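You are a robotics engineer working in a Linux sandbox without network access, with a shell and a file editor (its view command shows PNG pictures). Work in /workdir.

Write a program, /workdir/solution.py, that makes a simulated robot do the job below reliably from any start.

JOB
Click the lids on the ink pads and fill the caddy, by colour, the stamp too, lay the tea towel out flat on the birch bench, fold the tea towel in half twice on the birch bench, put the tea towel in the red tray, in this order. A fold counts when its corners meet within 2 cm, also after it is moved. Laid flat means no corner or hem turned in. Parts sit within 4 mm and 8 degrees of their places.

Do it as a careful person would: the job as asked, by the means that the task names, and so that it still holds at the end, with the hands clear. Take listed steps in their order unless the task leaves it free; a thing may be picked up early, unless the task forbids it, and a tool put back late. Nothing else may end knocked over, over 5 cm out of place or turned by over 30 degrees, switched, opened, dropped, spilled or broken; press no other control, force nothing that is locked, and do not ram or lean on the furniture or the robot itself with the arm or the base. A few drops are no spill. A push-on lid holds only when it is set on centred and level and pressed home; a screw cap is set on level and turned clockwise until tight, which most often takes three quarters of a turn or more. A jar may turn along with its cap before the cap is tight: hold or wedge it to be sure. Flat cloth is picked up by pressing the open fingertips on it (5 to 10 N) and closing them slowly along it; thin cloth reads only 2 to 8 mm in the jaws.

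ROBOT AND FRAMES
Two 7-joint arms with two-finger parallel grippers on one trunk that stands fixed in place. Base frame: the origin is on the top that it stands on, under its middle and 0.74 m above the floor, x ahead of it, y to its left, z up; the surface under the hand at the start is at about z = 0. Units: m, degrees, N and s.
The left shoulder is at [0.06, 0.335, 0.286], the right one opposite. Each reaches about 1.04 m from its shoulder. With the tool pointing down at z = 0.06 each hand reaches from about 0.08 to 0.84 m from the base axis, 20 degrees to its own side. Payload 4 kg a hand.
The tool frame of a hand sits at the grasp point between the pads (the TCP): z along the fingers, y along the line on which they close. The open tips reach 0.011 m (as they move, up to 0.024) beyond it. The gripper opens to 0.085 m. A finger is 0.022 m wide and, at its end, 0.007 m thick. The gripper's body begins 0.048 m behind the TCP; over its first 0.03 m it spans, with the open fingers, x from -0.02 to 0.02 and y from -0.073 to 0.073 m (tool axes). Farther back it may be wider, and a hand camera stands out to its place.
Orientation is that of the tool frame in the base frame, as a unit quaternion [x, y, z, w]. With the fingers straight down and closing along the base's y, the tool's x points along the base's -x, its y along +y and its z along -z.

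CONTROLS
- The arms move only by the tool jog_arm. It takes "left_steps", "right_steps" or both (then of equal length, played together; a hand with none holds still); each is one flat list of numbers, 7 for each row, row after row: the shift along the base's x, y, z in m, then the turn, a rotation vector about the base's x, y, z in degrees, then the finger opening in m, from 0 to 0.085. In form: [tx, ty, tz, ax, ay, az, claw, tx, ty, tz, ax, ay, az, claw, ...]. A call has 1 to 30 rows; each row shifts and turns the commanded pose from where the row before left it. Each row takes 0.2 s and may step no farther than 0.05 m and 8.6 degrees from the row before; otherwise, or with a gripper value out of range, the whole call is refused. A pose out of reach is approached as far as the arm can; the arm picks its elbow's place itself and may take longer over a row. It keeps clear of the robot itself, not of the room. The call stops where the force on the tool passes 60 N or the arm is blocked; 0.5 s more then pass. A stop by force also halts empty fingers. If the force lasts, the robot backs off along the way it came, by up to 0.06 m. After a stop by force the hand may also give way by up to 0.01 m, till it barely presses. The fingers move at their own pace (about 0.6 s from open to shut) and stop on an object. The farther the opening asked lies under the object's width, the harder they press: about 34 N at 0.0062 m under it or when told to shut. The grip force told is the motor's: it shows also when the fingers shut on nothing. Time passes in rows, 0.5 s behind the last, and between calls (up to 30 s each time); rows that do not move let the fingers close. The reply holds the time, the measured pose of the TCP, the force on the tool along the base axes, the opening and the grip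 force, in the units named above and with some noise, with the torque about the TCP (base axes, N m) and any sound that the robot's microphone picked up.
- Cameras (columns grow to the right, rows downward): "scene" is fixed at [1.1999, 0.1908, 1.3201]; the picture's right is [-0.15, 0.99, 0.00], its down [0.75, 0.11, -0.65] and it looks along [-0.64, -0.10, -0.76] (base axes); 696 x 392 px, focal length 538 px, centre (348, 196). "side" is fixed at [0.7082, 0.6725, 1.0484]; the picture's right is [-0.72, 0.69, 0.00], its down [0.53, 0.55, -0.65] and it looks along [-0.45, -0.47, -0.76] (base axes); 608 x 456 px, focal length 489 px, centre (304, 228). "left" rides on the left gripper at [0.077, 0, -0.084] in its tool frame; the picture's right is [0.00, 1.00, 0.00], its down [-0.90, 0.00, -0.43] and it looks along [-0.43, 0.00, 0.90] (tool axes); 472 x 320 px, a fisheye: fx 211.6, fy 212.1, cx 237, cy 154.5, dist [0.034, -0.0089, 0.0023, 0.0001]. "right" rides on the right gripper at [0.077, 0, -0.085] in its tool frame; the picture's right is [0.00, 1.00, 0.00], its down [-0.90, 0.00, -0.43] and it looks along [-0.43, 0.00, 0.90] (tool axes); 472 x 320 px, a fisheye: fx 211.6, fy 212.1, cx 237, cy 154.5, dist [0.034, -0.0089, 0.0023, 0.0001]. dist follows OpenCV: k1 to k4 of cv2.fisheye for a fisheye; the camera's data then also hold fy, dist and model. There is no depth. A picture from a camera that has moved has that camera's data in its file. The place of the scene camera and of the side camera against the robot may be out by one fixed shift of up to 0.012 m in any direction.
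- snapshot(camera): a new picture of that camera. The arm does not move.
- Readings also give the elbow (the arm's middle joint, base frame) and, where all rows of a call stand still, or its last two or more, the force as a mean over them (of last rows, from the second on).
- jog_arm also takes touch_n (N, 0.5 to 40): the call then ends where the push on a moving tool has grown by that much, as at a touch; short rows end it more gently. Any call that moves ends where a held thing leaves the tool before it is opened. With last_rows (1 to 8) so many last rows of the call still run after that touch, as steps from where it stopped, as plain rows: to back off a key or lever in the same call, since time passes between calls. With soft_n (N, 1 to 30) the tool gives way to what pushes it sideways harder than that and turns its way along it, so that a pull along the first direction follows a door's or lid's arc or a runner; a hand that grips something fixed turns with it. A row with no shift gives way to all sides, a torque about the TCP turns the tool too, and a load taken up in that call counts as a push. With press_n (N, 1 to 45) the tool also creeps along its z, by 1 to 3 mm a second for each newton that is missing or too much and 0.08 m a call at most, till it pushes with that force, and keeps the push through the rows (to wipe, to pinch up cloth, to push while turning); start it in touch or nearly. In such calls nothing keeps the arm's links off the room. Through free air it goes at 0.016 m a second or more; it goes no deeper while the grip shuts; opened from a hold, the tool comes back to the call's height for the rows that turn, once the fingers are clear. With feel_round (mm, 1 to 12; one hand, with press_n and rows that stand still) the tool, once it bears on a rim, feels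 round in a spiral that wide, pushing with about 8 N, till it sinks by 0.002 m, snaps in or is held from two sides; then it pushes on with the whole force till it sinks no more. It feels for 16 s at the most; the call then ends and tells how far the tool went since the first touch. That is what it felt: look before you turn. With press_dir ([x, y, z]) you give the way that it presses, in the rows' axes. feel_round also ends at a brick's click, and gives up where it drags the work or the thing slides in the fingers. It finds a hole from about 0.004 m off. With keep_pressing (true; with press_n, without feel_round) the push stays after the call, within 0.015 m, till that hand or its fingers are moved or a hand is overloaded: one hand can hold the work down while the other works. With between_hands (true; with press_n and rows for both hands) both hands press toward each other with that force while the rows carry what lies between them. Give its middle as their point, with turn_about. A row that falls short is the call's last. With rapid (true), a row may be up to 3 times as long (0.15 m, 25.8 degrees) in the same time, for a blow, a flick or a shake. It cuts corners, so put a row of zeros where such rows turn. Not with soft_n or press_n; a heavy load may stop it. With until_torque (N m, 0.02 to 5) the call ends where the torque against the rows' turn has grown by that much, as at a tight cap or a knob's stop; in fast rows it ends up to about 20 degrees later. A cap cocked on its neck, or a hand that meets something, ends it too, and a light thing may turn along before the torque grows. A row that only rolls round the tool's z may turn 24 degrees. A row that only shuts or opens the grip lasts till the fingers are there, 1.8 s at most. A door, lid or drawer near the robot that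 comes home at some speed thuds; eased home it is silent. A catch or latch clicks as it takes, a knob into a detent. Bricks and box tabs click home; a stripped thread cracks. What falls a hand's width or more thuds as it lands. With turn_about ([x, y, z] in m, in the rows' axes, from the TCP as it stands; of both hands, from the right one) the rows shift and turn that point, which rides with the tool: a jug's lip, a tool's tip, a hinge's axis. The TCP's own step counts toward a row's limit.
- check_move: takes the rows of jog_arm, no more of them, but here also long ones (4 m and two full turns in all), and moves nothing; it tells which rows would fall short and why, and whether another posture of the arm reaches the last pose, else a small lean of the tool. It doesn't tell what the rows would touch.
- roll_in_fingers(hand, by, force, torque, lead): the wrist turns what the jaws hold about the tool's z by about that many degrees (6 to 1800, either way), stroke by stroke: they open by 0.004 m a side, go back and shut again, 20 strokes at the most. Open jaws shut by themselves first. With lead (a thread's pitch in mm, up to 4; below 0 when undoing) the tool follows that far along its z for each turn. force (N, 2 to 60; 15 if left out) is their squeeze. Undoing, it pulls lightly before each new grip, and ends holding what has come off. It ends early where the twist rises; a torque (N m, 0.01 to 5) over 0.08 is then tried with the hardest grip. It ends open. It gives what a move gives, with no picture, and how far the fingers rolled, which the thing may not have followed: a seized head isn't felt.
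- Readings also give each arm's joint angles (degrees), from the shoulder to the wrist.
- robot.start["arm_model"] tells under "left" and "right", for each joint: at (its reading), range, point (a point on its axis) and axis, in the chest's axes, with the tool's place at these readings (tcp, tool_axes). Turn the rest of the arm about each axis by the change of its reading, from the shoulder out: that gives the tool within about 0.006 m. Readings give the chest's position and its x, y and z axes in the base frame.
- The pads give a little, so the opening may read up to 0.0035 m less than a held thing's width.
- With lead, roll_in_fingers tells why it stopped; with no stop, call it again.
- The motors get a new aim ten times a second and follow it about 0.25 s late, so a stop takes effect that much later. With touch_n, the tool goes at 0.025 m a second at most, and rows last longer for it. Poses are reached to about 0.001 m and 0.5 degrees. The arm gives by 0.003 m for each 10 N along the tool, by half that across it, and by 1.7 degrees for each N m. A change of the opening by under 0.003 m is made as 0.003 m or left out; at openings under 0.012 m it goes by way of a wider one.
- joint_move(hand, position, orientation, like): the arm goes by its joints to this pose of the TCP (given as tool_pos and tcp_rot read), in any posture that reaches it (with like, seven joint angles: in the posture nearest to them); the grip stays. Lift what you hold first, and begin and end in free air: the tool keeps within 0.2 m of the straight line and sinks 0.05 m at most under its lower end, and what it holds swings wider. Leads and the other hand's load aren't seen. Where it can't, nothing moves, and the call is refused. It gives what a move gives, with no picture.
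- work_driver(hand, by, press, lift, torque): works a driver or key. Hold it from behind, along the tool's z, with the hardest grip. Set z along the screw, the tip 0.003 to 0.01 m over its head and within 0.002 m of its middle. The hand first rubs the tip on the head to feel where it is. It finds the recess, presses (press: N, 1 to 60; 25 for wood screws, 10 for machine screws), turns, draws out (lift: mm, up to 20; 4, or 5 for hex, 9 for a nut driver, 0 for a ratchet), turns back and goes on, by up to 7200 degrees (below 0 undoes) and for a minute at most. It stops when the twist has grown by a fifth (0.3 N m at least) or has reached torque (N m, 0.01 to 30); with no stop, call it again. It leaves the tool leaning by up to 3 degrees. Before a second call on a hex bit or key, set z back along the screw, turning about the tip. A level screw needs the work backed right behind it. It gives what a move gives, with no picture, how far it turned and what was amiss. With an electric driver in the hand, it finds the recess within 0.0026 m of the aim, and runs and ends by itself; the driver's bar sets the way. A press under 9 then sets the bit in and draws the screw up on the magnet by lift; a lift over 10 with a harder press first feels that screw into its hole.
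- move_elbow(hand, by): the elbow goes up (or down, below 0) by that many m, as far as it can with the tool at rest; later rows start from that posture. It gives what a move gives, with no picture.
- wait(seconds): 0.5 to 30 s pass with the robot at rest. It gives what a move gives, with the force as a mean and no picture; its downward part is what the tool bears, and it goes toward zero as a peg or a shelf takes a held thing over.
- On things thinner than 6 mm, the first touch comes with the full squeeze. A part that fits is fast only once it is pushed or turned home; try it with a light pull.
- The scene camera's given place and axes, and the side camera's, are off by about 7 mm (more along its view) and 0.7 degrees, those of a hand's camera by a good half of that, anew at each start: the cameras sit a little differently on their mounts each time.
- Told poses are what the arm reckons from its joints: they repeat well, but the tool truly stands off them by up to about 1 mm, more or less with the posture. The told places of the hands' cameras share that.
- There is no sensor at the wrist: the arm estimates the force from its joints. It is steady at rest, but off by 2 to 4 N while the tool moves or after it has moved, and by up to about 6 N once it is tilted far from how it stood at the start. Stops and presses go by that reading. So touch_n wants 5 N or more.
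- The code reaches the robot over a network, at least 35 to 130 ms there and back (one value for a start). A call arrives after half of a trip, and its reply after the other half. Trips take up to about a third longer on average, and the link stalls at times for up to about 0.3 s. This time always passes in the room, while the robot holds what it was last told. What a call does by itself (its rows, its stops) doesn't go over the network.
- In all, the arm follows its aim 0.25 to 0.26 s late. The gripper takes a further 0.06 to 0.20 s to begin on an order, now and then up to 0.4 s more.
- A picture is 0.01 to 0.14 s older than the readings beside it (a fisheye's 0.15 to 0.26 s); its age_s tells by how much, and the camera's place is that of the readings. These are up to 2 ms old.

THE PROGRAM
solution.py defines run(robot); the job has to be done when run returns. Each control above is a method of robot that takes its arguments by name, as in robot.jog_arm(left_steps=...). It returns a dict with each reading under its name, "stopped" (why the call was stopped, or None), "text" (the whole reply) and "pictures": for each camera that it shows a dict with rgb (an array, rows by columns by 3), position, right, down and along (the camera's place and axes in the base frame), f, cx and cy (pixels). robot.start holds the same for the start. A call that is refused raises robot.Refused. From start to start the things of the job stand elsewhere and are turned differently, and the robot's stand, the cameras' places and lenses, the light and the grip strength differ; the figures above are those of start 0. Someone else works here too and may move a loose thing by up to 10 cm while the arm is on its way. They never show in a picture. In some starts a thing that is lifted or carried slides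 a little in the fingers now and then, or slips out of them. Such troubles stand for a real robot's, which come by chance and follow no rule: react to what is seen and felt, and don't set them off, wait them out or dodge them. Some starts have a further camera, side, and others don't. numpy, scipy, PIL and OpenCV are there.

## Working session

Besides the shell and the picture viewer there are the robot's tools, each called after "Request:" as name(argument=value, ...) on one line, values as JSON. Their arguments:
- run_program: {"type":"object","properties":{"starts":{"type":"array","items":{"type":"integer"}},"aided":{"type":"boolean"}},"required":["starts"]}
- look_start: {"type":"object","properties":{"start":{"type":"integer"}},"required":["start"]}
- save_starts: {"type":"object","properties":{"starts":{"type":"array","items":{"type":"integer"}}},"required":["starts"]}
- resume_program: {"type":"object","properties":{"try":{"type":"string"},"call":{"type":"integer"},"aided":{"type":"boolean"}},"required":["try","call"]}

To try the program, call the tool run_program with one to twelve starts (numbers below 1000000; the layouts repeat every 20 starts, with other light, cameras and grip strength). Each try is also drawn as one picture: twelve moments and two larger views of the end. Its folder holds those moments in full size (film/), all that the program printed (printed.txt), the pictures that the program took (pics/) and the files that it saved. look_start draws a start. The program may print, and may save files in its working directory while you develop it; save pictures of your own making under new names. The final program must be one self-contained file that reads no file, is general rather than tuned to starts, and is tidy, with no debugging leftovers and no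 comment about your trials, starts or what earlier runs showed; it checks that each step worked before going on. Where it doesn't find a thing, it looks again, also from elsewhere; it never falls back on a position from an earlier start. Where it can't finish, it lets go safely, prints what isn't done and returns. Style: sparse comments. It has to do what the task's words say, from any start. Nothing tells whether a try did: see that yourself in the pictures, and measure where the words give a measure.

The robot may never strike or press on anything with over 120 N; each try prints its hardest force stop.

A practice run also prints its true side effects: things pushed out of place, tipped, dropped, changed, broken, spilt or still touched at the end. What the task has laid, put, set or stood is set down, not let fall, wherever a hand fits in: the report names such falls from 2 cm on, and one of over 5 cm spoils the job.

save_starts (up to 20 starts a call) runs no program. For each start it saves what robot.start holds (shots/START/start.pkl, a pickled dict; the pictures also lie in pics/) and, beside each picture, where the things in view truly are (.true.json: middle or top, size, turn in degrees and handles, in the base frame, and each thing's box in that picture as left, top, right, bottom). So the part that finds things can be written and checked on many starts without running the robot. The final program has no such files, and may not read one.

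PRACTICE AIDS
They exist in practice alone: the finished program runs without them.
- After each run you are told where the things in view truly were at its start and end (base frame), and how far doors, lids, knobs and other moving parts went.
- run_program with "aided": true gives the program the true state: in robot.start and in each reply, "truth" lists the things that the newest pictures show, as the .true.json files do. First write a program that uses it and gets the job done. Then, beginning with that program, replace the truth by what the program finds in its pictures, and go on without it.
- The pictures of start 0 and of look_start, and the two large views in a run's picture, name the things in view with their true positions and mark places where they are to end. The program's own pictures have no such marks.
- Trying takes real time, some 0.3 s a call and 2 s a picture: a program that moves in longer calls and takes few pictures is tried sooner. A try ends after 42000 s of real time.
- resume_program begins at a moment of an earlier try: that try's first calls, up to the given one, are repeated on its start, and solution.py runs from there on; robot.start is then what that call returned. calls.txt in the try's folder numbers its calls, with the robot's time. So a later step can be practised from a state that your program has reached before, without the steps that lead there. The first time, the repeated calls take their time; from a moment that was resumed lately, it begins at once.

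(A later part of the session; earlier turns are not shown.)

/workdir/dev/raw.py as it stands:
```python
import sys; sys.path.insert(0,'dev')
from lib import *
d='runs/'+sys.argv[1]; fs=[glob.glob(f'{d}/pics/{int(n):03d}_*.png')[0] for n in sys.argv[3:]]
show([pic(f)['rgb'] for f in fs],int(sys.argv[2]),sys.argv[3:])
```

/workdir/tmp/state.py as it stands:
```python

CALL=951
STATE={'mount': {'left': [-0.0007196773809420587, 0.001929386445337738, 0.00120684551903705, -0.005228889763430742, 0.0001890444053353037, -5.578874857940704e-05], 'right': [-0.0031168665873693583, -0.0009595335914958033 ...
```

Request:
run_program(starts=[110,111,112,113,114,115,116,117,118,119])

```text
start 110: the program ran to its end; ended at 1530 s after 758 calls; force stops 0; side effects: none; picture: runs/069_start110/film.png
truly, at the start (base frame, m): round ink pad middle [0.352, -0.387, 0.02], turned 90.0 degrees; round ink pad middle [0.419, -0.282, 0.02], turned -56.0 degrees; round ink pad middle [0.484, -0.315, 0.02], turned 90.0 degrees; round ink pad middle [0.352, -0.243, 0.02], turned 90.0 degrees; star stamp middle [0.427, -0.348, 0.031], turned 144.0 degrees; ink pad lid middle [0.528, -0.218, 0.012], turned -78.0 degrees; ink pad lid middle [0.424, -0.428, 0.014], turned 73.0 degrees; ink pad lid middle [0.352, -0.315, 0.014], turned -90.0 degrees; ink pad lid middle [0.535, -0.376, 0.012], turned 47.0 degrees; tea towel middle [0.267, 0.042, 0.019], its own corners [[0.363, 0.098, 0.001], [0.285, 0.042, 0.001], [0.182, 0.103, 0.001], [0.269, -0.029, 0.001]], 22% lying open; birch bench top [0.165, 0.03, 0.0], turned 90.0 degrees; towel tray top [0.327, 0.335, 0.004], turned 66.0 degrees; red tray middle [0.327, 0.335, 0.018], turned 66.0 degrees; ink board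 middle [0.36, -0.315, 0.003], turned 90.0 degrees; ink caddy middle [0.258, -0.315, 0.013], turned 90.0 degrees
truly, at the end (base frame, m): round ink pad middle [0.286, -0.348, 0.026], turned 100.0 degrees; round ink pad middle [0.286, -0.282, 0.026], turned -26.0 degrees; round ink pad middle [0.232, -0.381, 0.026], turned 159.0 degrees; round ink pad middle [0.232, -0.249, 0.026], turned 80.0 degrees; star stamp middle [0.232, -0.315, 0.037], turned 144.0 degrees; ink pad lid middle [0.286, -0.348, 0.04], turned -96.0 degrees; ink pad lid middle [0.286, -0.282, 0.04], turned 166.0 degrees; ink pad lid middle [0.232, -0.381, 0.04], turned -21.0 degrees; ink pad lid middle [0.232, -0.249, 0.04], turned 39.0 degrees; tea towel middle [0.337, 0.333, 0.009], its own corners [[0.464, 0.369, 0.011], [0.461, 0.378, 0.005], [0.456, 0.377, 0.015], [0.452, 0.374, 0.009]], 27% lying open; birch bench top [0.165, 0.03, 0.0], turned 90.0 degrees; towel tray top [0.327, 0.335, 0.004], turned 66.0 degrees; red tray middle [0.327, 0.335, 0.018], turned 66.0 degrees; yellow t-shirt middle [0.209, -0.57, 0.032], its own corners (two of the hem, then the upper outer ends) [[0.205, -0.491, 0.001], [0.213, -0.563, 0.001], [0.111, -0.619, 0.001], [0.286, -0.515, 0.001]], the middle of its top edge [0.187, -0.654, 0.005], 20% lying open; ink board middle [0.36, -0.315, 0.003], turned 90.0 degrees; ink caddy middle [0.258, -0.315, 0.013], turned 90.0 degrees
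Starting on the tea towel again: the tea towel is not in the fingers.
Starting on the tea towel again: a long hem of the tea towel is turned in.
Starting on the tea towel again: the corners of the tea towel do not meet.
The caddy is filled and the tea towel lies folded in the tray.

start 111: the program ran to its end; ended at 815 s after 435 calls; force stops 0; side effects: none; picture: runs/069_start111/film.png
truly, at the start (base frame, m): round ink pad middle [0.345, -0.393, 0.02], turned -172.0 degrees; round ink pad middle [0.408, -0.196, 0.018], turned -162.0 degrees; round ink pad middle [0.484, -0.315, 0.02], turned 90.0 degrees; round ink pad middle [0.357, -0.264, 0.02], turned 3.0 degrees; star stamp middle [0.418, -0.315, 0.031], turned 90.0 degrees; ink pad lid middle [0.505, -0.206, 0.014], turned 121.0 degrees; ink pad lid middle [0.418, -0.387, 0.014], turned -90.0 degrees; ink pad lid middle [0.352, -0.315, 0.014], turned -90.0 degrees; ink pad lid middle [0.482, -0.43, 0.013], turned 125.0 degrees; tea towel middle [0.352, 0.021, 0.022], its own corners [[0.455, 0.097, 0.001], [0.362, 0.045, 0.001], [0.251, 0.071, 0.001], [0.42, -0.04, 0.001]], 20% lying open; birch bench top [0.165, 0.03, 0.0], turned 90.0 degrees; towel tray top [0.352, 0.378, 0.004], turned 84.0 degrees; ink board middle [0.36, -0.315, 0.003], turned 90.0 degrees; ink caddy middle [0.258, -0.315, 0.013], turned 90.0 degrees; red tray middle [0.352, 0.378, 0.018], turned 84.0 degrees
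truly, at the end (base frame, m): round ink pad middle [0.287, -0.349, 0.026], turned -162.0 degrees; round ink pad middle [0.287, -0.281, 0.026], turned -72.0 degrees; round ink pad middle [0.233, -0.381, 0.026], turned 160.0 degrees; round ink pad middle [0.231, -0.249, 0.026], turned -9.0 degrees; star stamp middle [0.233, -0.315, 0.037], turned 90.0 degrees; ink pad lid middle [0.287, -0.349, 0.04], turned -168.0 degrees; ink pad lid middle [0.287, -0.281, 0.04], turned -61.0 degrees; ink pad lid middle [0.233, -0.381, 0.04], turned 6.0 degrees; ink pad lid middle [0.231, -0.249, 0.04], turned 156.0 degrees; tea towel middle [0.349, 0.387, 0.008], its own corners [[0.461, 0.456, 0.009], [0.464, 0.453, 0.008], [0.459, 0.453, 0.006], [0.459, 0.453, 0.005]], 26% lying open; birch bench top [0.165, 0.03, 0.0], turned 90.0 degrees; towel tray top [0.352, 0.378, 0.004], turned 84.0 degrees; red tray middle [0.352, 0.378, 0.018], turned 84.0 degrees; yellow t-shirt middle [0.209, -0.57, 0.032], its own corners (two of the hem, then the upper outer ends) [[0.205, -0.491, 0.001], [0.213, -0.563, 0.001], [0.111, -0.619, 0.001], [0.286, -0.515, 0.001]], the middle of its top edge [0.187, -0.654, 0.005], 20% lying open; ink board middle [0.36, -0.315, 0.003], turned 90.0 degrees; ink caddy middle [0.259, -0.315, 0.013], turned 90.0 degrees
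Trying again: the orange lid slipped out of the fingers.
The caddy is filled and the tea towel lies folded in the tray.

start 112: the program ran to its end; ended at 807 s after 417 calls; force stops 0; side effects: none; picture: runs/069_start112/film.png
truly, at the start (base frame, m): round ink pad middle [0.352, -0.387, 0.02], turned 90.0 degrees; round ink pad middle [0.403, -0.241, 0.02], turned 96.0 degrees; round ink pad middle [0.521, -0.326, 0.02], turned -156.0 degrees; round ink pad middle [0.352, -0.243, 0.02], turned 90.0 degrees; star stamp middle [0.447, -0.333, 0.031], turned 91.0 degrees; ink pad lid middle [0.484, -0.243, 0.014], turned -90.0 degrees; ink pad lid middle [0.412, -0.417, 0.014], turned -79.0 degrees; ink pad lid middle [0.359, -0.328, 0.014], turned -46.0 degrees; ink pad lid middle [0.48, -0.4, 0.014], turned 13.0 degrees; tea towel middle [0.301, 0.02, 0.022], its own corners [[0.414, 0.067, 0.001], [0.311, 0.024, 0.001], [0.245, 0.073, 0.001], [0.33, -0.067, 0.001]], 21% lying open; birch bench top [0.165, 0.03, 0.0], turned 90.0 degrees; towel tray top [0.4, 0.393, 0.004], turned 93.0 degrees; red tray middle [0.4, 0.393, 0.018], turned 93.0 degrees; ink board middle [0.36, -0.315, 0.003], turned 90.0 degrees; ink caddy middle [0.258, -0.315, 0.013], turned 90.0 degrees
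truly, at the end (base frame, m): round ink pad middle [0.286, -0.349, 0.026], turned 100.0 degrees; round ink pad middle [0.286, -0.283, 0.026], turned 125.0 degrees; round ink pad middle [0.232, -0.381, 0.026], turned 164.0 degrees; round ink pad middle [0.231, -0.248, 0.026], turned 70.0 degrees; star stamp middle [0.231, -0.314, 0.037], turned 91.0 degrees; ink pad lid middle [0.286, -0.349, 0.04], turned -100.0 degrees; ink pad lid middle [0.286, -0.283, 0.04], turned 10.0 degrees; ink pad lid middle [0.232, -0.381, 0.04], turned -47.0 degrees; ink pad lid middle [0.231, -0.248, 0.04], turned 3.0 degrees; tea towel middle [0.401, 0.408, 0.007], its own corners [[0.507, 0.486, 0.008], [0.503, 0.49, 0.005], [0.503, 0.489, 0.016], [0.505, 0.487, 0.009]], 27% lying open; birch bench top [0.165, 0.03, 0.0], turned 90.0 degrees; towel tray top [0.4, 0.393, 0.004], turned 93.0 degrees; red tray middle [0.4, 0.393, 0.018], turned 93.0 degrees; yellow t-shirt middle [0.209, -0.57, 0.032], its own corners (two of the hem, then the upper outer ends) [[0.205, -0.491, 0.001], [0.213, -0.563, 0.001], [0.111, -0.619, 0.001], [0.286, -0.515, 0.001]], the middle of its top edge [0.187, -0.654, 0.005], 20% lying open; ink board middle [0.36, -0.315, 0.003], turned 90.0 degrees; ink caddy middle [0.258, -0.315, 0.013], turned 90.0 degrees
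The caddy is filled and the tea towel lies folded in the tray.

start 113: the program ran to its end; ended at 749 s after 411 calls; force stops 0; side effects: none; picture: runs/069_start113/film.png
truly, at the start (base frame, m): round ink pad middle [0.352, -0.387, 0.02], turned 90.0 degrees; round ink pad middle [0.428, -0.198, 0.019], turned 81.0 degrees; round ink pad middle [0.484, -0.315, 0.02], turned 90.0 degrees; round ink pad middle [0.363, -0.241, 0.02], turned -8.0 degrees; star stamp middle [0.423, -0.302, 0.031], turned 20.0 degrees; ink pad lid middle [0.529, -0.241, 0.013], turned 167.0 degrees; ink pad lid middle [0.418, -0.387, 0.014], turned -90.0 degrees; ink pad lid middle [0.352, -0.315, 0.014], turned -90.0 degrees; ink pad lid middle [0.535, -0.378, 0.012], turned -13.0 degrees; tea towel middle [0.334, 0.049, 0.021], its own corners [[0.457, 0.114, 0.001], [0.36, 0.046, 0.001], [0.216, 0.114, 0.002], [0.254, 0.074, 0.031]], 18% lying open; birch bench top [0.165, 0.03, 0.0], turned 90.0 degrees; towel tray top [0.382, 0.357, 0.004], turned 96.0 degrees; red tray middle [0.382, 0.357, 0.018], turned 96.0 degrees; ink board middle [0.36, -0.315, 0.003], turned 90.0 degrees; ink caddy middle [0.258, -0.315, 0.013], turned 90.0 degrees
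truly, at the end (base frame, m): round ink pad middle [0.286, -0.349, 0.026], turned 100.0 degrees; round ink pad middle [0.286, -0.283, 0.026], turned 168.0 degrees; round ink pad middle [0.232, -0.382, 0.026], turned 160.0 degrees; round ink pad middle [0.231, -0.249, 0.026], turned -18.0 degrees; star stamp middle [0.231, -0.316, 0.037], turned 20.0 degrees; ink pad lid middle [0.286, -0.349, 0.04], turned 152.0 degrees; ink pad lid middle [0.286, -0.283, 0.04], turned -60.0 degrees; ink pad lid middle [0.232, -0.382, 0.04], turned -30.0 degrees; ink pad lid middle [0.231, -0.249, 0.04], turned -37.0 degrees; tea towel middle [0.376, 0.371, 0.009], its own corners [[0.472, 0.466, 0.013], [0.468, 0.464, 0.007], [0.47, 0.452, 0.007], [0.469, 0.461, 0.005]], 26% lying open; birch bench top [0.165, 0.03, 0.0], turned 90.0 degrees; towel tray top [0.382, 0.357, 0.004], turned 96.0 degrees; red tray middle [0.382, 0.357, 0.018], turned 96.0 degrees; yellow t-shirt middle [0.209, -0.57, 0.032], its own corners (two of the hem, then the upper outer ends) [[0.205, -0.491, 0.001], [0.213, -0.563, 0.001], [0.111, -0.619, 0.001], [0.286, -0.515, 0.001]], the middle of its top edge [0.187, -0.654, 0.005], 20% lying open; ink board middle [0.36, -0.315, 0.003], turned 90.0 degrees; ink caddy middle [0.258, -0.315, 0.013], turned 90.0 degrees
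The caddy is filled and the tea towel lies folded in the tray.

start 114: the program ran to its end; ended at 1151 s after 574 calls; force stops 0; side effects: none; picture: runs/069_start114/film.png
truly, at the start (base frame, m): round ink pad middle [0.352, -0.387, 0.02], turned 90.0 degrees; round ink pad middle [0.418, -0.243, 0.02], turned 90.0 degrees; round ink pad middle [0.484, -0.315, 0.02], turned 90.0 degrees; round ink pad middle [0.352, -0.243, 0.02], turned 90.0 degrees; star stamp middle [0.418, -0.315, 0.031], turned 90.0 degrees; ink pad lid middle [0.484, -0.243, 0.014], turned -90.0 degrees; ink pad lid middle [0.406, -0.414, 0.014], turned 178.0 degrees; ink pad lid middle [0.352, -0.315, 0.014], turned -90.0 degrees; ink pad lid middle [0.5, -0.411, 0.014], turned 91.0 degrees; tea towel middle [0.343, 0.018, 0.02], its own corners [[0.46, 0.051, 0.001], [0.362, 0.044, 0.001], [0.266, 0.07, 0.001], [0.379, -0.059, 0.001]], 19% lying open; birch bench top [0.165, 0.03, 0.0], turned 90.0 degrees; towel tray top [0.328, 0.369, 0.004], turned 76.0 degrees; ink board middle [0.36, -0.315, 0.003], turned 90.0 degrees; red tray middle [0.328, 0.369, 0.018], turned 76.0 degrees; ink caddy middle [0.258, -0.315, 0.013], turned 90.0 degrees
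truly, at the end (base frame, m): round ink pad middle [0.285, -0.348, 0.026], turned 99.0 degrees; round ink pad middle [0.285, -0.282, 0.026], turned -159.0 degrees; round ink pad middle [0.231, -0.382, 0.026], turned 160.0 degrees; round ink pad middle [0.23, -0.248, 0.026], turned 80.0 degrees; star stamp middle [0.23, -0.315, 0.037], turned 90.0 degrees; ink pad lid middle [0.285, -0.348, 0.04], turned -81.0 degrees; ink pad lid middle [0.285, -0.282, 0.04], turned -70.0 degrees; ink pad lid middle [0.231, -0.382, 0.04], turned -30.0 degrees; ink pad lid middle [0.23, -0.248, 0.04], turned 90.0 degrees; tea towel middle [0.331, 0.378, 0.008], its own corners [[0.456, 0.42, 0.008], [0.455, 0.416, 0.009], [0.455, 0.42, 0.009], [0.446, 0.422, 0.013]], 26% lying open; birch bench top [0.165, 0.03, 0.0], turned 90.0 degrees; towel tray top [0.328, 0.369, 0.004], turned 76.0 degrees; red tray middle [0.328, 0.369, 0.018], turned 76.0 degrees; yellow t-shirt middle [0.209, -0.57, 0.032], its own corners (two of the hem, then the upper outer ends) [[0.205, -0.491, 0.001], [0.213, -0.563, 0.001], [0.111, -0.619, 0.001], [0.286, -0.515, 0.001]], the middle of its top edge [0.187, -0.654, 0.005], 20% lying open; ink board middle [0.36, -0.315, 0.003], turned 90.0 degrees; ink caddy middle [0.258, -0.315, 0.013], turned 90.0 degrees
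Trying again: the blue capped slipped out of the fingers.
Starting on the tea towel again: the hands do not hold a short hem.
The caddy is filled and the tea towel lies folded in the tray.

start 115: the program ran to its end; ended at 813 s after 426 calls; force stops 0; side effects: none; picture: runs/069_start115/film.png
truly, at the start (base frame, m): round ink pad middle [0.353, -0.373, 0.02], turned 64.0 degrees; round ink pad middle [0.418, -0.243, 0.02], turned 90.0 degrees; round ink pad middle [0.495, -0.302, 0.02], turned -62.0 degrees; round ink pad middle [0.352, -0.213, 0.02], turned 147.0 degrees; star stamp middle [0.418, -0.315, 0.031], turned 90.0 degrees; ink pad lid middle [0.484, -0.243, 0.014], turned -90.0 degrees; ink pad lid middle [0.418, -0.387, 0.014], turned -90.0 degrees; ink pad lid middle [0.352, -0.315, 0.014], turned -90.0 degrees; ink pad lid middle [0.484, -0.387, 0.014], turned -90.0 degrees; tea towel middle [0.31, 0.11, 0.02], its own corners [[0.449, 0.163, 0.001], [0.331, 0.117, 0.001], [0.223, 0.192, 0.001], [0.212, 0.045, 0.016]], 18% lying open; birch bench top [0.165, 0.03, 0.0], turned 90.0 degrees; towel tray top [0.351, 0.345, 0.004], turned 118.0 degrees; ink board middle [0.36, -0.315, 0.003], turned 90.0 degrees; ink caddy middle [0.258, -0.315, 0.013], turned 90.0 degrees; red tray middle [0.351, 0.345, 0.018], turned 118.0 degrees
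truly, at the end (base frame, m): round ink pad middle [0.286, -0.349, 0.026], turned 75.0 degrees; round ink pad middle [0.286, -0.282, 0.026], turned 120.0 degrees; round ink pad middle [0.232, -0.381, 0.026], turned 8.0 degrees; round ink pad middle [0.231, -0.249, 0.026], turned -163.0 degrees; star stamp middle [0.231, -0.315, 0.037], turned 90.0 degrees; ink pad lid middle [0.286, -0.349, 0.04], turned -69.0 degrees; ink pad lid middle [0.286, -0.282, 0.04], turned -60.0 degrees; ink pad lid middle [0.232, -0.381, 0.04], turned 0.0 degrees; ink pad lid middle [0.231, -0.249, 0.04], turned -100.0 degrees; tea towel middle [0.354, 0.351, 0.008], its own corners [[0.422, 0.464, 0.005], [0.427, 0.457, 0.006], [0.424, 0.464, 0.01], [0.419, 0.463, 0.013]], 26% lying open; birch bench top [0.165, 0.03, 0.0], turned 90.0 degrees; towel tray top [0.351, 0.345, 0.004], turned 118.0 degrees; red tray middle [0.351, 0.345, 0.018], turned 118.0 degrees; yellow t-shirt middle [0.209, -0.57, 0.032], its own corners (two of the hem, then the upper outer ends) [[0.205, -0.491, 0.001], [0.213, -0.563, 0.001], [0.111, -0.619, 0.001], [0.286, -0.515, 0.001]], the middle of its top edge [0.187, -0.654, 0.005], 20% lying open; ink board middle [0.36, -0.315, 0.003], turned 90.0 degrees; ink caddy middle [0.258, -0.315, 0.013], turned 90.0 degrees
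The caddy is filled and the tea towel lies folded in the tray.

start 116: the program ran to its end; ended at 771 s after 418 calls; force stops 0; side effects: none; picture: runs/069_start116/film.png
truly, at the start (base frame, m): round ink pad middle [0.352, -0.387, 0.02], turned 90.0 degrees; round ink pad middle [0.418, -0.243, 0.02], turned 90.0 degrees; round ink pad middle [0.484, -0.315, 0.02], turned 90.0 degrees; round ink pad middle [0.352, -0.243, 0.02], turned 90.0 degrees; star stamp middle [0.418, -0.315, 0.031], turned 90.0 degrees; ink pad lid middle [0.484, -0.243, 0.014], turned -90.0 degrees; ink pad lid middle [0.443, -0.397, 0.014], turned 179.0 degrees; ink pad lid middle [0.352, -0.315, 0.014], turned -90.0 degrees; ink pad lid middle [0.53, -0.414, 0.012], turned -56.0 degrees; tea towel middle [0.27, 0.081, 0.019], its own corners [[0.368, 0.147, 0.001], [0.29, 0.077, 0.001], [0.165, 0.142, 0.001], [0.289, -0.014, 0.001]], 21% lying open; birch bench top [0.165, 0.03, 0.0], turned 90.0 degrees; towel tray top [0.36, 0.333, 0.004], turned 96.0 degrees; red tray middle [0.36, 0.333, 0.018], turned 96.0 degrees; ink board middle [0.36, -0.315, 0.003], turned 90.0 degrees; ink caddy middle [0.258, -0.315, 0.013], turned 90.0 degrees
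truly, at the end (base frame, m): round ink pad middle [0.286, -0.349, 0.026], turned 100.0 degrees; round ink pad middle [0.286, -0.284, 0.026], turned 121.0 degrees; round ink pad middle [0.232, -0.382, 0.026], turned 160.0 degrees; round ink pad middle [0.23, -0.25, 0.026], turned 83.0 degrees; star stamp middle [0.231, -0.316, 0.037], turned 90.0 degrees; ink pad lid middle [0.286, -0.349, 0.04], turned -80.0 degrees; ink pad lid middle [0.286, -0.284, 0.04], turned -150.0 degrees; ink pad lid middle [0.232, -0.382, 0.04], turned -30.0 degrees; ink pad lid middle [0.23, -0.25, 0.04], turned -74.0 degrees; tea towel middle [0.357, 0.337, 0.008], its own corners [[0.46, 0.421, 0.005], [0.462, 0.418, 0.006], [0.461, 0.414, 0.01], [0.454, 0.418, 0.009]], 26% lying open; birch bench top [0.165, 0.03, 0.0], turned 90.0 degrees; towel tray top [0.36, 0.333, 0.004], turned 96.0 degrees; red tray middle [0.36, 0.333, 0.018], turned 96.0 degrees; yellow t-shirt middle [0.209, -0.57, 0.032], its own corners (two of the hem, then the upper outer ends) [[0.205, -0.491, 0.001], [0.213, -0.563, 0.001], [0.111, -0.619, 0.001], [0.286, -0.515, 0.001]], the middle of its top edge [0.187, -0.654, 0.005], 20% lying open; ink board middle [0.36, -0.315, 0.003], turned 90.0 degrees; ink caddy middle [0.259, -0.316, 0.013], turned 90.0 degrees
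The caddy is filled and the tea towel lies folded in the tray.

start 117: the program ran to its end; ended at 1204 s after 583 calls; force stops 0; side effects: none; picture: runs/069_start117/film.png
truly, at the start (base frame, m): round ink pad middle [0.352, -0.387, 0.02], turned 90.0 degrees; round ink pad middle [0.418, -0.243, 0.02], turned 90.0 degrees; round ink pad middle [0.485, -0.33, 0.02], turned 135.0 degrees; round ink pad middle [0.348, -0.225, 0.02], turned -107.0 degrees; star stamp middle [0.417, -0.337, 0.031], turned 180.0 degrees; ink pad lid middle [0.484, -0.243, 0.014], turned -90.0 degrees; ink pad lid middle [0.418, -0.387, 0.014], turned -90.0 degrees; ink pad lid middle [0.352, -0.315, 0.014], turned -90.0 degrees; ink pad lid middle [0.484, -0.387, 0.014], turned -90.0 degrees; tea towel middle [0.333, 0.098, 0.02], its own corners [[0.428, 0.18, 0.001], [0.347, 0.114, 0.001], [0.226, 0.146, 0.001], [0.36, 0.025, 0.001]], 21% lying open; birch bench top [0.165, 0.03, 0.0], turned 90.0 degrees; towel tray top [0.353, 0.325, 0.004], turned 81.0 degrees; ink board middle [0.36, -0.315, 0.003], turned 90.0 degrees; red tray middle [0.353, 0.325, 0.018], turned 81.0 degrees; ink caddy middle [0.258, -0.315, 0.013], turned 90.0 degrees
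truly, at the end (base frame, m): round ink pad middle [0.285, -0.348, 0.026], turned 100.0 degrees; round ink pad middle [0.286, -0.282, 0.026], turned 119.0 degrees; round ink pad middle [0.231, -0.381, 0.026], turned -155.0 degrees; round ink pad middle [0.23, -0.248, 0.026], turned -117.0 degrees; star stamp middle [0.231, -0.315, 0.037], turned 179.0 degrees; ink pad lid middle [0.285, -0.348, 0.04], turned -81.0 degrees; ink pad lid middle [0.286, -0.282, 0.04], turned -33.0 degrees; ink pad lid middle [0.231, -0.381, 0.04], turned -51.0 degrees; ink pad lid middle [0.23, -0.248, 0.04], turned -75.0 degrees; tea towel middle [0.352, 0.33, 0.008], its own corners [[0.469, 0.389, 0.007], [0.469, 0.388, 0.009], [0.471, 0.387, 0.011], [0.467, 0.384, 0.012]], 26% lying open; birch bench top [0.165, 0.03, 0.0], turned 90.0 degrees; towel tray top [0.353, 0.325, 0.004], turned 81.0 degrees; red tray middle [0.353, 0.325, 0.018], turned 81.0 degrees; yellow t-shirt middle [0.209, -0.57, 0.032], its own corners (two of the hem, then the upper outer ends) [[0.205, -0.491, 0.001], [0.213, -0.563, 0.001], [0.111, -0.619, 0.001], [0.286, -0.515, 0.001]], the middle of its top edge [0.187, -0.654, 0.005], 20% lying open; ink board middle [0.36, -0.315, 0.003], turned 90.0 degrees; ink caddy middle [0.258, -0.315, 0.013], turned 90.0 degrees
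Starting on the tea towel again: the tea towel's next corner is not in the fingers.
Starting on the tea towel again: the tea towel does not lie open.
Trying again: the tea towel is not in the fingers.
The caddy is filled and the tea towel lies folded in the tray.

start 118: the program ran to its end; ended at 2299 s after 1225 calls; force stops 0; side effects: none; picture: runs/069_start118/film.png
truly, at the start (base frame, m): round ink pad middle [0.355, -0.436, 0.018], turned -164.0 degrees; round ink pad middle [0.418, -0.243, 0.02], turned 90.0 degrees; round ink pad middle [0.484, -0.315, 0.02], turned 90.0 degrees; round ink pad middle [0.352, -0.243, 0.02], turned 90.0 degrees; star stamp middle [0.418, -0.315, 0.031], turned 90.0 degrees; ink pad lid middle [0.497, -0.235, 0.014], turned -40.0 degrees; ink pad lid middle [0.445, -0.432, 0.012], turned 28.0 degrees; ink pad lid middle [0.349, -0.301, 0.014], turned -97.0 degrees; ink pad lid middle [0.508, -0.396, 0.014], turned -180.0 degrees; tea towel middle [0.323, 0.015, 0.022], its own corners [[0.434, 0.057, 0.001], [0.34, 0.016, 0.001], [0.254, 0.09, 0.001], [0.331, -0.024, 0.002]], 19% lying open; birch bench top [0.165, 0.03, 0.0], turned 90.0 degrees; towel tray top [0.348, 0.373, 0.004], turned 94.0 degrees; ink board middle [0.36, -0.315, 0.003], turned 90.0 degrees; ink caddy middle [0.258, -0.315, 0.013], turned 90.0 degrees; red tray middle [0.348, 0.373, 0.018], turned 94.0 degrees
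truly, at the end (base frame, m): round ink pad middle [0.354, -0.401, 0.02], turned -103.0 degrees; round ink pad middle [0.286, -0.282, 0.026], turned 120.0 degrees; round ink pad middle [0.284, -0.344, 0.033], turned 163.0 degrees; round ink pad middle [0.233, -0.249, 0.026], turned 70.0 degrees; star stamp middle [0.418, -0.315, 0.031], turned 90.0 degrees; ink pad lid middle [0.354, -0.401, 0.034], turned -38.0 degrees; ink pad lid middle [0.286, -0.282, 0.04], turned 115.0 degrees; ink pad lid middle [0.294, -0.335, 0.037], turned 4.0 degrees; ink pad lid middle [0.233, -0.249, 0.04], turned 133.0 degrees; tea towel middle [0.323, 0.015, 0.022], its own corners [[0.434, 0.057, 0.001], [0.34, 0.016, 0.001], [0.254, 0.09, 0.001], [0.331, -0.024, 0.002]], 19% lying open; birch bench top [0.165, 0.03, 0.0], turned 90.0 degrees; towel tray top [0.348, 0.373, 0.004], turned 94.0 degrees; ink board middle [0.36, -0.315, 0.003], turned 90.0 degrees; ink caddy middle [0.259, -0.315, 0.013], turned 90.0 degrees; yellow t-shirt middle [0.209, -0.57, 0.032], its own corners (two of the hem, then the upper outer ends) [[0.205, -0.491, 0.001], [0.213, -0.563, 0.001], [0.111, -0.619, 0.001], [0.286, -0.515, 0.001]], the middle of its top edge [0.187, -0.654, 0.005], 20% lying open; red tray middle [0.348, 0.373, 0.018], turned 94.0 degrees
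Trying again: the green capped slipped out of the fingers.
Trying again: the red well is not where it was.
Trying again: the red well is not where it was.
Trying again: the red well is not where it was.
Trying again: the red well is not where it was.
Trying again: the red well is not where it was.
Trying again: the red well is not where it was.
Trying again: the red well is not where it was.
Trying again: the red well is not where it was.
Trying again: the red well is not where it was.
Trying again: the red well is not where it was.
Trying again: the red well is not where it was.
Trying again: the red well is not where it was.
Trying again: the red well is not where it was.
Trying again: the red well is not where it was.
Trying again: the red well is not where it was.
Trying again: the red well is not where it was.
Trying again: the red well is not where it was.
Trying again: the red well is not where it was.
Trying again: the red well is not where it was.
Trying again: the red well is not where it was.
Trying again: the red well is not where it was.
Not done: the caddy is not filled and the tea towel is not spread, folded or in the tray (wells still empty: green, red, plain).

start 119: the program ran to its end; ended at 867 s after 436 calls; force stops 0; side effects: none; picture: runs/069_start119/film.png
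truly, at the start (base frame, m): round ink pad middle [0.352, -0.387, 0.02], turned 90.0 degrees; round ink pad middle [0.418, -0.243, 0.02], turned 90.0 degrees; round ink pad middle [0.484, -0.315, 0.02], turned 90.0 degrees; round ink pad middle [0.356, -0.22, 0.02], turned 110.0 degrees; star stamp middle [0.429, -0.3, 0.031], turned 109.0 degrees; ink pad lid middle [0.486, -0.228, 0.014], turned -102.0 degrees; ink pad lid middle [0.427, -0.42, 0.014], turned 17.0 degrees; ink pad lid middle [0.352, -0.315, 0.014], turned -90.0 degrees; ink pad lid middle [0.506, -0.42, 0.014], turned -148.0 degrees; tea towel middle [0.263, 0.081, 0.021], its own corners [[0.4, 0.137, 0.001], [0.287, 0.073, 0.001], [0.179, 0.14, 0.001], [0.286, 0.045, 0.008]], 20% lying open; birch bench top [0.165, 0.03, 0.0], turned 90.0 degrees; towel tray top [0.348, 0.33, 0.004], turned 73.0 degrees; ink board middle [0.36, -0.315, 0.003], turned 90.0 degrees; ink caddy middle [0.258, -0.315, 0.013], turned 90.0 degrees; red tray middle [0.348, 0.33, 0.018], turned 73.0 degrees
truly, at the end (base frame, m): round ink pad middle [0.287, -0.348, 0.026], turned 100.0 degrees; round ink pad middle [0.286, -0.282, 0.026], turned 130.0 degrees; round ink pad middle [0.231, -0.382, 0.026], turned 160.0 degrees; round ink pad middle [0.231, -0.249, 0.026], turned 100.0 degrees; star stamp middle [0.231, -0.316, 0.037], turned 109.0 degrees; ink pad lid middle [0.287, -0.348, 0.04], turned -93.0 degrees; ink pad lid middle [0.286, -0.282, 0.04], turned 107.0 degrees; ink pad lid middle [0.231, -0.382, 0.04], turned -31.0 degrees; ink pad lid middle [0.231, -0.249, 0.04], turned -98.0 degrees; tea towel middle [0.355, 0.341, 0.008], its own corners [[0.475, 0.389, 0.014], [0.475, 0.386, 0.008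], [0.479, 0.38, 0.006], [0.48, 0.384, 0.005]], 26% lying open; birch bench top [0.165, 0.03, 0.0], turned 90.0 degrees; towel tray top [0.348, 0.33, 0.004], turned 73.0 degrees; red tray middle [0.348, 0.33, 0.018], turned 73.0 degrees; yellow t-shirt middle [0.209, -0.57, 0.032], its own corners (two of the hem, then the upper outer ends) [[0.205, -0.491, 0.001], [0.213, -0.563, 0.001], [0.111, -0.619, 0.001], [0.286, -0.515, 0.001]], the middle of its top edge [0.187, -0.654, 0.005], 20% lying open; ink board middle [0.36, -0.315, 0.003], turned 90.0 degrees; ink caddy middle [0.259, -0.315, 0.013], turned 90.0 degrees
The caddy is filled and the tea towel lies folded in the tray.
```

```bash
cd /workdir; cat src/d_ink.py; ls runs/069_start118 runs/069_start118/pics | head -12
```

```text
# ---------------------------------------------------------------- lids, pads and stamp

LID_SEAT = 0.02             # a lid's rim above the foot of its pad
CARRY_HEIGHT = 0.064        # of the lowest point, clear of the stamp
GRIPS = {"lid": (0.037, 0.0025), "pad": (0.036, 0.007), "capped": (0.037, 0.013), "stamp": (0.025, 0.025)}

# The camera ahead of and inward of the board's middle, its height, yaw and lean.
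STATIONS = [(-0.12, 0.0, 0.27, 25, 20), (-0.03, 0.09, 0.28, 80, 5), (0.08, -0.04, 0.28, 80, 15), (-0.02, -0.09, 0.26, 30, 0)]


class InkJob:
    def __init__(self, arms, bench):
        if bench.board is None:
            raise Trouble("the ink board is not in sight")
        self.arms, self.bench = arms, bench
        self.hand = "left" if bench.board.centre[1] > 0 else "right"
        self.parts, self.wells, self.filled, self.upset = [], [], set(), set()
        self.surveys = 0
        self.held = None

    # Looking

    def pictures(self, hand, stations):
        views = []
        self.arms.claw[hand] = OPEN
        for ahead, inward, height, yaw, lean in stations:
            xy = self.bench.board.centre + [ahead, -SIDE[self.hand] * inward]
            self.arms.go({hand: [lens_pose(xy, height, down(SIDE[hand] * yaw, lean))]}, settle=1)
            views.append(self.arms.look(hand))
        return views

    def calibrate(self):
        """Find how each hand camera sits on its mount, from several views of the parts."""
        tours = {OTHER[self.hand]: [(-0.065, 0.1, 0.3, 0, 10), (-0.015, 0.04, 0.23, 90, 30),
                                    (0.065, 0.09, 0.24, 180, 5), (0.005, 0.12, 0.21, 225, -10), (0.0, 0.22, 0.28, 180, 20)],
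                 self.hand: [(-0.055, 0.1, 0.24, 90, -5), (0.075, 0.0, 0.25, 190, -5),
                             (0.035, -0.04, 0.22, 45, 20), (-0.055, 0.0, 0.34, 20, 10), *STATIONS[::-1]]}
        for hand, stations in tours.items():
            self.bench.park(OTHER[hand])
            views, wood = self.pictures(hand, stations), self.bench.wood[hand]
            mount = rough_mount(views, wood, self.bench.board.centre)
            self.bench.see_board(hand, max(views, key=lambda v: v.pos[2]))
            found = find_parts(views, wood, self.bench.board)
            level = [p for p in found if p.kind != "well" and self.bench.board.depth(p.xy) > 0.007]
            level += self.wells_among(found)
            for part in level:
                part.pose[2:] = CADDY_TOP if part.kind == "well" else BOARD_TOP, 0, 0
            self.arms.mount[hand] = fit(views, level, 2, (3, 2), mount) if len(level) > 4 else mount
        self.wells = self.wells_among(found)

    def wells_among(self, parts):
        wells = [p for p in parts if p.kind == "well" and self.bench.board.margins(p.xy).max() > 0
                 and self.bench.board.depth(p.xy) > -0.13 and abs(p.foot[2] - CADDY_TOP) < 0.012]
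        return list({w.colour: w for w in reversed(wells)}.values())

    def find_wells(self):
        middle = np.mean([w.xy for w in self.wells] or [self.bench.board.centre], axis=0)
        ahead, inward = (middle - self.bench.board.centre) * [1, -SIDE[self.hand]]
        for height in (0.24, 0.28, 0.21):
            views = self.pictures(self.hand, [(ahead + 0.04, inward + s, height, 25, 25) for s in (-0.04, 0.04)])
            wells = self.wells_among(find_parts(views, self.bench.wood[self.hand], self.bench.board))
            if len(wells) < len(COLOURS):
                continue
            plan = Plan(views[0], np.mean([w.xy for w in wells], axis=0), 0.1, CADDY_TOP, 0.001)
            radius = np.hypot(*(np.indices((51, 51)) - 25))
            outer, inner = np.abs(radius - 21.5) < 1.5, np.abs(radius - 16.5) < 1.5
            rims = cv2.filter2D(np.log(plan.rgb.mean(-1) + 10), -1, outer / outer.sum() - inner / inner.sum())
            rims[grown(~plan.clear, 25)] = 0
            apart = np.min([np.linalg.norm(plan.xy - w.xy, axis=-1) for w in wells], axis=0)
            rims[(apart < 0.045) | (Box(np.array([w.xy for w in wells])).depth(plan.xy) < -0.02)] = 0
            wells.append(Part("well", "plain", at(plan.xy.reshape(-1, 2)[np.argmax(rims)], CADDY_TOP)))
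            for well in wells:
                well.pose[2] = CADDY_TOP
            fit(views, wells, 2)
            if wells[-1].score > 0.4:
                self.wells = wells
                self.bench.caddy = Box(np.array([w.xy for w in wells]))
                return
        raise Trouble("the caddy's five wells were not found")

    def survey(self):
        """Find all loose parts anew, each time from somewhere a little else; look farther for those that rolled off."""
        self.surveys += 1
        self.parts, wanted = [], {w.colour for w in self.wells}
        dx, dy = min(0.01 * self.surveys, 0.07) * heading(137.0 * self.surveys)
        for inward in (0.0, 0.3, -0.17):
            views = self.pictures(self.hand, [(x + dx, y + dy + inward, z, yaw, lean) for x, y, z, yaw, lean in STATIONS])
            if self.surveys > 1 and not inward:
                self.follow_caddy(find_parts(views, self.bench.wood[self.hand], self.bench.board))
            found = find_parts(views, self.bench.wood[self.hand], self.bench.board, self.wells, self.upset)
            self.filled |= {p.colour for p in found if p.sunk and not inward}
            self.add([p for p in found if p.colour in wanted])
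            for colour in sorted(wanted):
                if colour in self.upset or not self.in_order(colour):
                    for part in [p for p in self.parts if p.colour == colour and p in found][:3]:
                        self.inspect(part)
            wanted = {c for c in self.upset - self.filled if sum(1 + (p.height > 0.03) for p in self.parts if p.colour == c) < 2}
            if not wanted:
                break
        self.filled -= {p.colour for p in self.parts if p.kind != "lid" and p.score > 0.55}
        self.upset = {w.colour for w in self.wells if not self.in_order(w.colour)} - self.filled

    def add(self, found):
        taken = [w.xy for w in self.wells if w.colour in self.filled] + [p.middle[:2] for p in self.parts]
        self.parts += [p for p in found if p.kind != "well" and not p.sunk and all(norm(p.middle[:2] - xy) > 0.015 for xy in taken)]
        self.parts.sort(key=lambda p: -p.score)

    def in_order(self, colour):
        kinds = sorted("fallen" if isinstance(p, Fallen) else p.kind for p in self.parts if p.colour == colour)
        return not kinds if colour in self.filled else kinds in (["lid", "pad"], ["capped"], ["stamp"])

    def follow_caddy(self, parts):
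        """The caddy is loose: move the wells to where their colours now show in the same pattern."""
        old, fits = np.array([complex(*w.xy) for w in self.wells]), []
        for trio in map(list, itertools.combinations(range(len(COLOURS)), 3)):
            seen = [[complex(*p.xy) for p in parts if p.colour == self.wells[k].colour] for k in trio]
            pattern = old - old[trio].mean()
            for new in itertools.product(*seen):
                places = np.mean(new) + pattern * np.exp(1j * np.angle(np.vdot(pattern[trio], new)))
                fits += [places] * int(np.abs(places[trio] - new).max() < 0.002)
        if fits and np.abs(np.median(fits, axis=0) - old).max() > 0.003:
            for well, place in zip(self.wells, np.median(fits, axis=0)):
                well.pose[:2] = place.real, place.imag
            self.bench.caddy = Box(np.array([w.xy for w in self.wells]))

    def inspect(self, part):
        """Tell a doubtful part from close, slanting views."""
        stations = []
        for yaw in (60, 180, 300):
            lens = part.middle[:2] - 0.12 * heading(SIDE[self.hand] * yaw)
            stations.append((*(lens - self.bench.board.centre) * [1, -SIDE[self.hand]], 0.18, yaw, -20))
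        views = self.pictures(self.hand, stations)
        found = find_parts(views, self.bench.wood[self.hand], self.bench.board, self.wells, self.upset & {part.colour})
        self.parts.remove(part)
        self.add([p for p in found if norm((p.middle - part.middle)[:2]) < 0.02])

    def on_edge(self, part):
        return -0.021 < self.bench.board.depth(part.xy) < 0.007

    def the(self, kind, colour):
        return next((p for p in self.parts if (p.kind, p.colour) == (kind, colour)), None)

    def check(self, part, rotation):
        """Hover beside the part and take its place once more."""
        z = CARRY_HEIGHT + (TIP if self.held is None else -rotation.apply(self.held[1])[2])
        lens, sight = rotation.apply(LENS), rotation.apply([-0.25, 0.0, 1.0])
        aside = lens + sight * (part.foot[2] + part.height - z - lens[2]) / sight[2]
        self.travel(at(part.xy - aside[:2], z), rotation)
        view, before = self.arms.look(self.hand), part.xy.copy()
        fit([view], [part], 2, (7, 4, 2))
        top = view.project(part.place(np.array([[[x, y, part.height] for x in (-0.01, 0, 0.01) for y in (-0.01, 0, 0.01)]])))
        tinted = part.colour == "plain" or sample(paints(view.rgb, self.bench.wood[self.hand])[part.colour], top).mean() > 0.1
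        if part.score < (0.27 if tinted and part.kind != "well" else 0.55) or norm(part.xy - before) > 0.007:
            raise Trouble(f"the {part.colour} {part.kind} is not where it was")
        return view

    # Handling

    def travel(self, position, rotation):
        """A leaning hand dips as it turns, so it goes in an arc."""
        ends = self.arms.aim[self.hand], (position, rotation)
        height = CARRY_HEIGHT + TIP + 0.002 * max(norm(yaw_and_tilt(r)[1]) for _, r in ends)
        above = [(at(p, max(p[2], height if self.held else CARRY_HEIGHT + 0.07)), r) for p, r in ends]
        self.arms.go({self.hand: above + [(position, rotation)]}, settle=1)

    def room(self, xy, yaw, width, skip):
        """Free space round the open fingers."""
        frame = np.array([heading(yaw), heading(yaw + 90)])
        others = [(p.middle[:2], 0.02) for p in self.parts if p not in skip]
        outside = all(norm(w.xy - xy) > 0.03 for w in self.wells)
        others += [(w.xy, 0.032 if outside else 0.02) for w in self.wells if norm(w.xy - xy) > 0.03]
        return min(norm(np.maximum(np.abs(frame @ (p - xy)) - [0.012, width / 2 + 0.018], 0)) - r for p, r in others)

    def best_turn(self, part, foot, lean, skip, along=None):
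        """The handiest orientation with this lean for the part standing at foot, or None."""
        options = []
        for yaw in range(-180, 180, 10):
            rotation = down(yaw, lean)
            if reachable(self.hand, *tip_pose(foot, foot[2] + 0.01, rotation)):
                cost = abs(wrap(yaw - SIDE[self.hand] * 30)) / 90 - 400 * min(self.room(foot[:2], yaw, GRIPS[part.kind][0], skip), 0.01)
                options.append((cost + (0 if along is None else 3 * abs(heading(yaw) @ along)), yaw))
        return down(min(options)[1], lean) if options else None

    def turns(self, part, foot, skip=()):
        board = self.bench.board
        along = board.axes[np.argmax(board.margins(part.xy))] if self.on_edge(part) else None
        for lean in (0, 10, 20, 28):
            take = self.best_turn(part, part.foot, lean, [part], along)
            give = self.best_turn(part, foot, lean, [part, *skip])
            if take is not None and give is not None:
                return take, give
        raise Trouble(f"the {part.colour} {part.kind} is out of reach")

    def pick(self, part, rotation):
        width, height = GRIPS[part.kind]
        self.arms.claw[self.hand] = width + 0.016
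        self.check(part, rotation)
        ground = BOARD_TOP if self.on_edge(part) else part.foot[2]
        self.take(part, at(part.place(UP * (height + 0.005)), ground), height, width, rotation)

    def take(self, part, foot, height, width, rotation):
        arms, hand = self.arms, self.hand
        position, _ = tip_pose(foot, foot[2] + height - 0.001 + 0.011 * norm(rotation.apply(UP)[:2]), rotation)
        arms.follow({hand: [(at(position, arms.aim[hand][0][2]), rotation), (position + UP * 0.025, None)]}, settle=1)
        if arms.move(hand, position, rotation, touch_n=9, speed=0.025)["stopped"] or norm(arms.pos(hand) - position) > 0.003:
            raise Trouble(f"the fingers did not get round the {part.colour} {part.kind}")
        self.clamp(part, foot, width, CARRY_HEIGHT - foot[2])

    def clamp(self, part, foot, width, lift):
        arms, hand = self.arms, self.hand
        arms.grip(hand, width - 0.009, hold=1)
        if abs(arms.gap(hand) - width + 0.001) > 0.004:
            arms.grip(hand, width + 0.016)
            raise Trouble(f"the {part.colour} {part.kind} is not in the fingers")
        self.held = part, arms.rot(hand).inv().apply(foot - arms.pos(hand)) * [1, 0, 1], width
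        arms.shift(hand, UP * lift, speed=0.15)
        self.still_held()

    def still_held(self):
        part, _, width = self.held
        if self.arms.gap(self.hand) < width - 0.006:
            self.held = None
            raise Trouble(f"the {part.colour} {part.kind} slipped out of the fingers")

    def held_foot(self):
        return self.arms.pos(self.hand) + self.arms.rot(self.hand).apply(self.held[1])

    def check_hold(self, view):
        self.still_held()
        part = Part(self.held[0].kind, self.held[0].colour, self.held_foot())
        fit([view], [part], 2, (9, 5, 3))
        if norm(part.foot - self.held_foot()) > (0.003 if part.score > 0.62 else 0.006):
            raise Trouble(f"the {part.colour} {part.kind} slid in the fingers")

    def lower(self, foot, rotation, slow):
        """Bring the held part down on foot, the last stretch by touch; tells how far above it stopped."""
        arms, hand = self.arms, self.hand
        position = foot - rotation.apply(self.held[1])
        if norm((position - arms.pos(hand))[:2]) > 0.07 or (rotation * arms.rot(hand).inv()).magnitude() > 0.3:
            self.travel(at(position, arms.aim[hand][0][2]), rotation)
        arms.move(hand, at(position, arms.aim[hand][0][2]), rotation, speed=0.12)
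        arms.move(hand, position + UP * slow, rotation, speed=0.1, settle=1)
        self.still_held()
        arms.move(hand, position - UP * 0.0015, rotation, touch_n=7, speed=0.01)
        return self.held_foot()[2] - foot[2]

    def press(self, force, rows=4, **options):
        still = [np.r_[np.zeros(6), self.arms.claw[self.hand]]] * rows
        return self.arms.rows({self.hand: still}, press_n=force, press_dir=[0, 0, -1], **options)

    def rise(self):
        position = self.arms.aim[self.hand][0]
        self.arms.move(self.hand, at(position, max(position[2], CARRY_HEIGHT + TIP)), speed=0.15)

    def let_go(self):
        arms, hand = self.arms, self.hand
        if arms.force(hand)[2] > 6:
            arms.shift(hand, UP * 0.0003 * (arms.force(hand)[2] - 3))
        arms.grip(hand, self.held[2] + 0.012)
        self.held = None
        self.rise()

    def free_spot(self, part):
        board = self.bench.board
        spots = board.centre + np.dstack(np.meshgrid(*[np.arange(-0.3, 0.3, 0.005)] * 2)).reshape(-1, 2)
        depth = board.depth(spots)
        room = np.min([np.linalg.norm(spots - p.middle[:2], axis=1) for p in self.parts if p is not part]
                      + [np.linalg.norm(spots - w.xy, axis=1) - 0.02 for w in self.wells], axis=0)
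        merit = np.minimum(room, 0.065) - 0.05 * np.linalg.norm(spots - part.xy, axis=1) - 0.01 * (depth < 0)
        merit -= (depth > -0.035) & (depth < 0.022) | (depth < -0.05) | (spots[:, 0] > board.corners()[:, 0].max())
        merit -= np.linalg.norm(spots - SHOULDER[self.hand][:2], axis=1) < 0.28
        best = np.argmax(merit)
        return at(spots[best], BOARD_TOP * (depth[best] > 0))

    def set_level(self, part):
        spot = self.free_spot(part)
        take, give = self.turns(part, spot)
        self.pick(part, take)
        self.lower(spot, give, 0.016)
        self.let_go()
        part.pose[:] = *spot, 0, 0

    def clear_spot(self, part):
        """On the board, with room beside it for a hand that leans far outward."""
        others = [p.middle[:2] for p in self.parts if p is not part] + [w.xy for w in self.wells]
        spots = self.bench.board.centre + list(itertools.product((0.03, 0.005, 0.06), (0.0, -0.035, 0.035, -0.07, 0.07)))
        reach = [[0, SIDE[self.hand] * y] for y in (0.0, 0.06, 0.12)]
        return at(max(spots, key=lambda s: min(0.12, *(norm(s + r - p) for r in reach for p in others))), BOARD_TOP)

    def stand_up(self, part):
        """Bring a fallen part to a clear spot and turn it upright there, a quarter turn with each grip."""
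        arms, hand, width, lying = self.arms, self.hand, 0.0365, part.toward is not None
        spot, yaw = self.clear_spot(part), SIDE[hand] * 90
        if lying:
            around = 180 * (abs(wrist_roll(hand, part.middle, down(part.toward + 180))) > 155)
            take = eased(hand, part.middle, down(part.toward + 180 + around))[1]
        else:
            around, take = 0, self.turns(part, spot)[0]
        arms.claw[hand] = width + 0.016
        self.check(part, take)
        self.take(part, at(part.place(UP * 0.009), part.ground), 0.013 if lying else part.height - 0.011, width, take)
        self.lower(spot, down(yaw + around) * down(yaw_and_tilt(take)[0]).inv() * take, 0.012)
        before, after = down(yaw, -30), down(yaw, 62)
        for grip, ahead in () if around else ((part.height - 0.009, 0.018), (0.013, 0.009))[lying:]:
            arms.grip(hand, width + 0.008)
            self.held = None
            arms.go({hand: [tip_pose(spot, BOARD_TOP + grip + up, before) for up in (0.003, 0.0)]}, spin=20, settle=2)
            self.clamp(part, spot + [0, SIDE[hand] * ahead, grip], width, 0.02)
            arms.go({hand: [tip_pose(spot, BOARD_TOP + 0.035, after)]}, spin=30)
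            self.lower(spot, after, 0.01)
        self.let_go()

    def put_down(self):
        if self.held is not None:
            part, spot = self.held[0], self.free_spot(self.held[0])
            lean = norm(yaw_and_tilt(self.arms.aim[self.hand][1])[1])
            try:
                self.arms.shift(self.hand, UP * max(0.0, CARRY_HEIGHT - self.held_foot()[2]))
                turn = self.best_turn(part, spot, lean, [part])
                self.lower(spot, self.arms.aim[self.hand][1] if turn is None else turn, 0.02)
                self.let_go()
            except Trouble:
                self.held = None
        self.rise()

    def cap(self, lid, pad):
        arms, hand = self.arms, self.hand
        take, give = self.turns(lid, pad.foot + UP * LID_SEAT, [pad])
        self.pick(lid, take)
        self.check_hold(self.check(pad, give))
        seat, snaps = pad.foot + UP * LID_SEAT, arms.snaps
        if self.lower(seat, give, 0.012) > 0.005:
            self.press(12, feel_round=4)
        if self.held_foot()[2] - seat[2] > 0.005:
            raise Trouble(f"the {lid.colour} lid did not go over its pad")
        if arms.snaps == snaps:
            self.press(20)
        self.let_go()
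        self.parts.remove(lid)
        for force in (30, 45):
            if arms.snaps == snaps:
                arms.claw[hand] = 0.008
                top = tip_pose(seat, seat[2] + lid.height + 0.004, give)
                arms.move(hand, top[0] + UP * 0.02, give)
                arms.move(hand, *top, speed=0.04)
                self.press(force, rows=8)
                self.rise()

    def stow(self, part, well):
        floor = well.foot - UP * WELL_DEPTH
        take, give = self.turns(part, floor)
        self.pick(part, take)
        self.check_hold(self.check(well, give))
        floor = well.foot - UP * WELL_DEPTH
        if self.lower(floor, give, WELL_DEPTH + 0.005) > 0.003:
            self.press(9, feel_round=4)
        if self.held_foot()[2] - floor[2] > 0.003:
            raise Trouble(f"the {part.colour} {part.kind} did not go into its well")
        self.let_go()
        self.parts.remove(part)
        self.filled.add(well.colour)

    # The job

    def next_steps(self):
        todo = [p for p in self.parts if p is self.the(p.kind, p.colour) and p.colour not in self.filled]
        fallen = [(self.stand_up, p) for p in todo if isinstance(p, Fallen)]
        ready = [w for w in self.wells if w.colour not in self.filled and all(p.colour != w.colour for _, p in fallen)]
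        tilted = [(self.set_level, p) for p in todo if not isinstance(p, Fallen) and (self.on_edge(p) or norm(p.tilt) > 8)]
        lids = [(self.cap, self.the("lid", w.colour), self.the("pad", w.colour)) for w in ready]
        loose = [(self.stow, self.the("stamp" if w.colour == "plain" else "capped", w.colour), w) for w in ready]
        return tilted or list(filter(all, lids)) or list(filter(all, loose)) or fallen[:1]

    def run(self):
        for _ in range(24):
            self.survey()
            if len(self.filled) == len(self.wells):
                return
            try:
                for step, *things in self.next_steps():
                    step(*things)
            except Trouble as trouble:
                print(f"Trying again: {trouble}.")
                self.upset.add(things[0].colour)
                self.put_down()
        raise Trouble("wells still empty: " + ", ".join(w.colour for w in self.wells if w.colour not in self.filled))
runs/069_start118:
calls.txt
film
film.png
pics
printed.txt
solution.py

runs/069_start118/pics:
000_left.json
000_left.png
000_right.json
```

```bash
cd /workdir && ls runs/069_start118/pics/*.png | sed 's/.*\///; s/_.*//' | sort -n | sed -n '25,130p' | tr '\n' ' '; python3 dev/state.py 069_start118
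```

```text
056 059 074 090 092 094 097 099 107 117 124 134 141 156 163 177 179 181 184 186 193 200 207 215 224 228 230 233 235 237 239 242 245 247 249 251 254 256 258 260 262 269 278 280 282 285 287 289 291 295 297 299 301 303 305 307 310 312 318 328 330 332 334 336 338 341 344 346 348 350 352 355 357 359 361 367 377 379 381 383 385 388 392 395 397 399 401 406 409 411 413 415 422 432 434 436 438 440 442 445 448 450 452 454 456 458 {}
{'left': array([-0.0035,  0.0022,  0.0022, -0.002 ,  0.0046,  0.0024]), 'right': array([ 0.0074, -0.0029,  0.003 , -0.0012, -0.0072,  0.0023])} 0.5660000000000001
```

```bash
cd /workdir && python3 dev/raw.py 069_start118 3 200 207 215 224 228 230 233 235 237 254 262 269; python3 dev/state.py 069_start118 215 224 269 278
```

```text
{215: ['180', '291.3'], 224: ['188', '309.8'], 269: ['229', '387.8'], 278: ['238', '399.1']}
```

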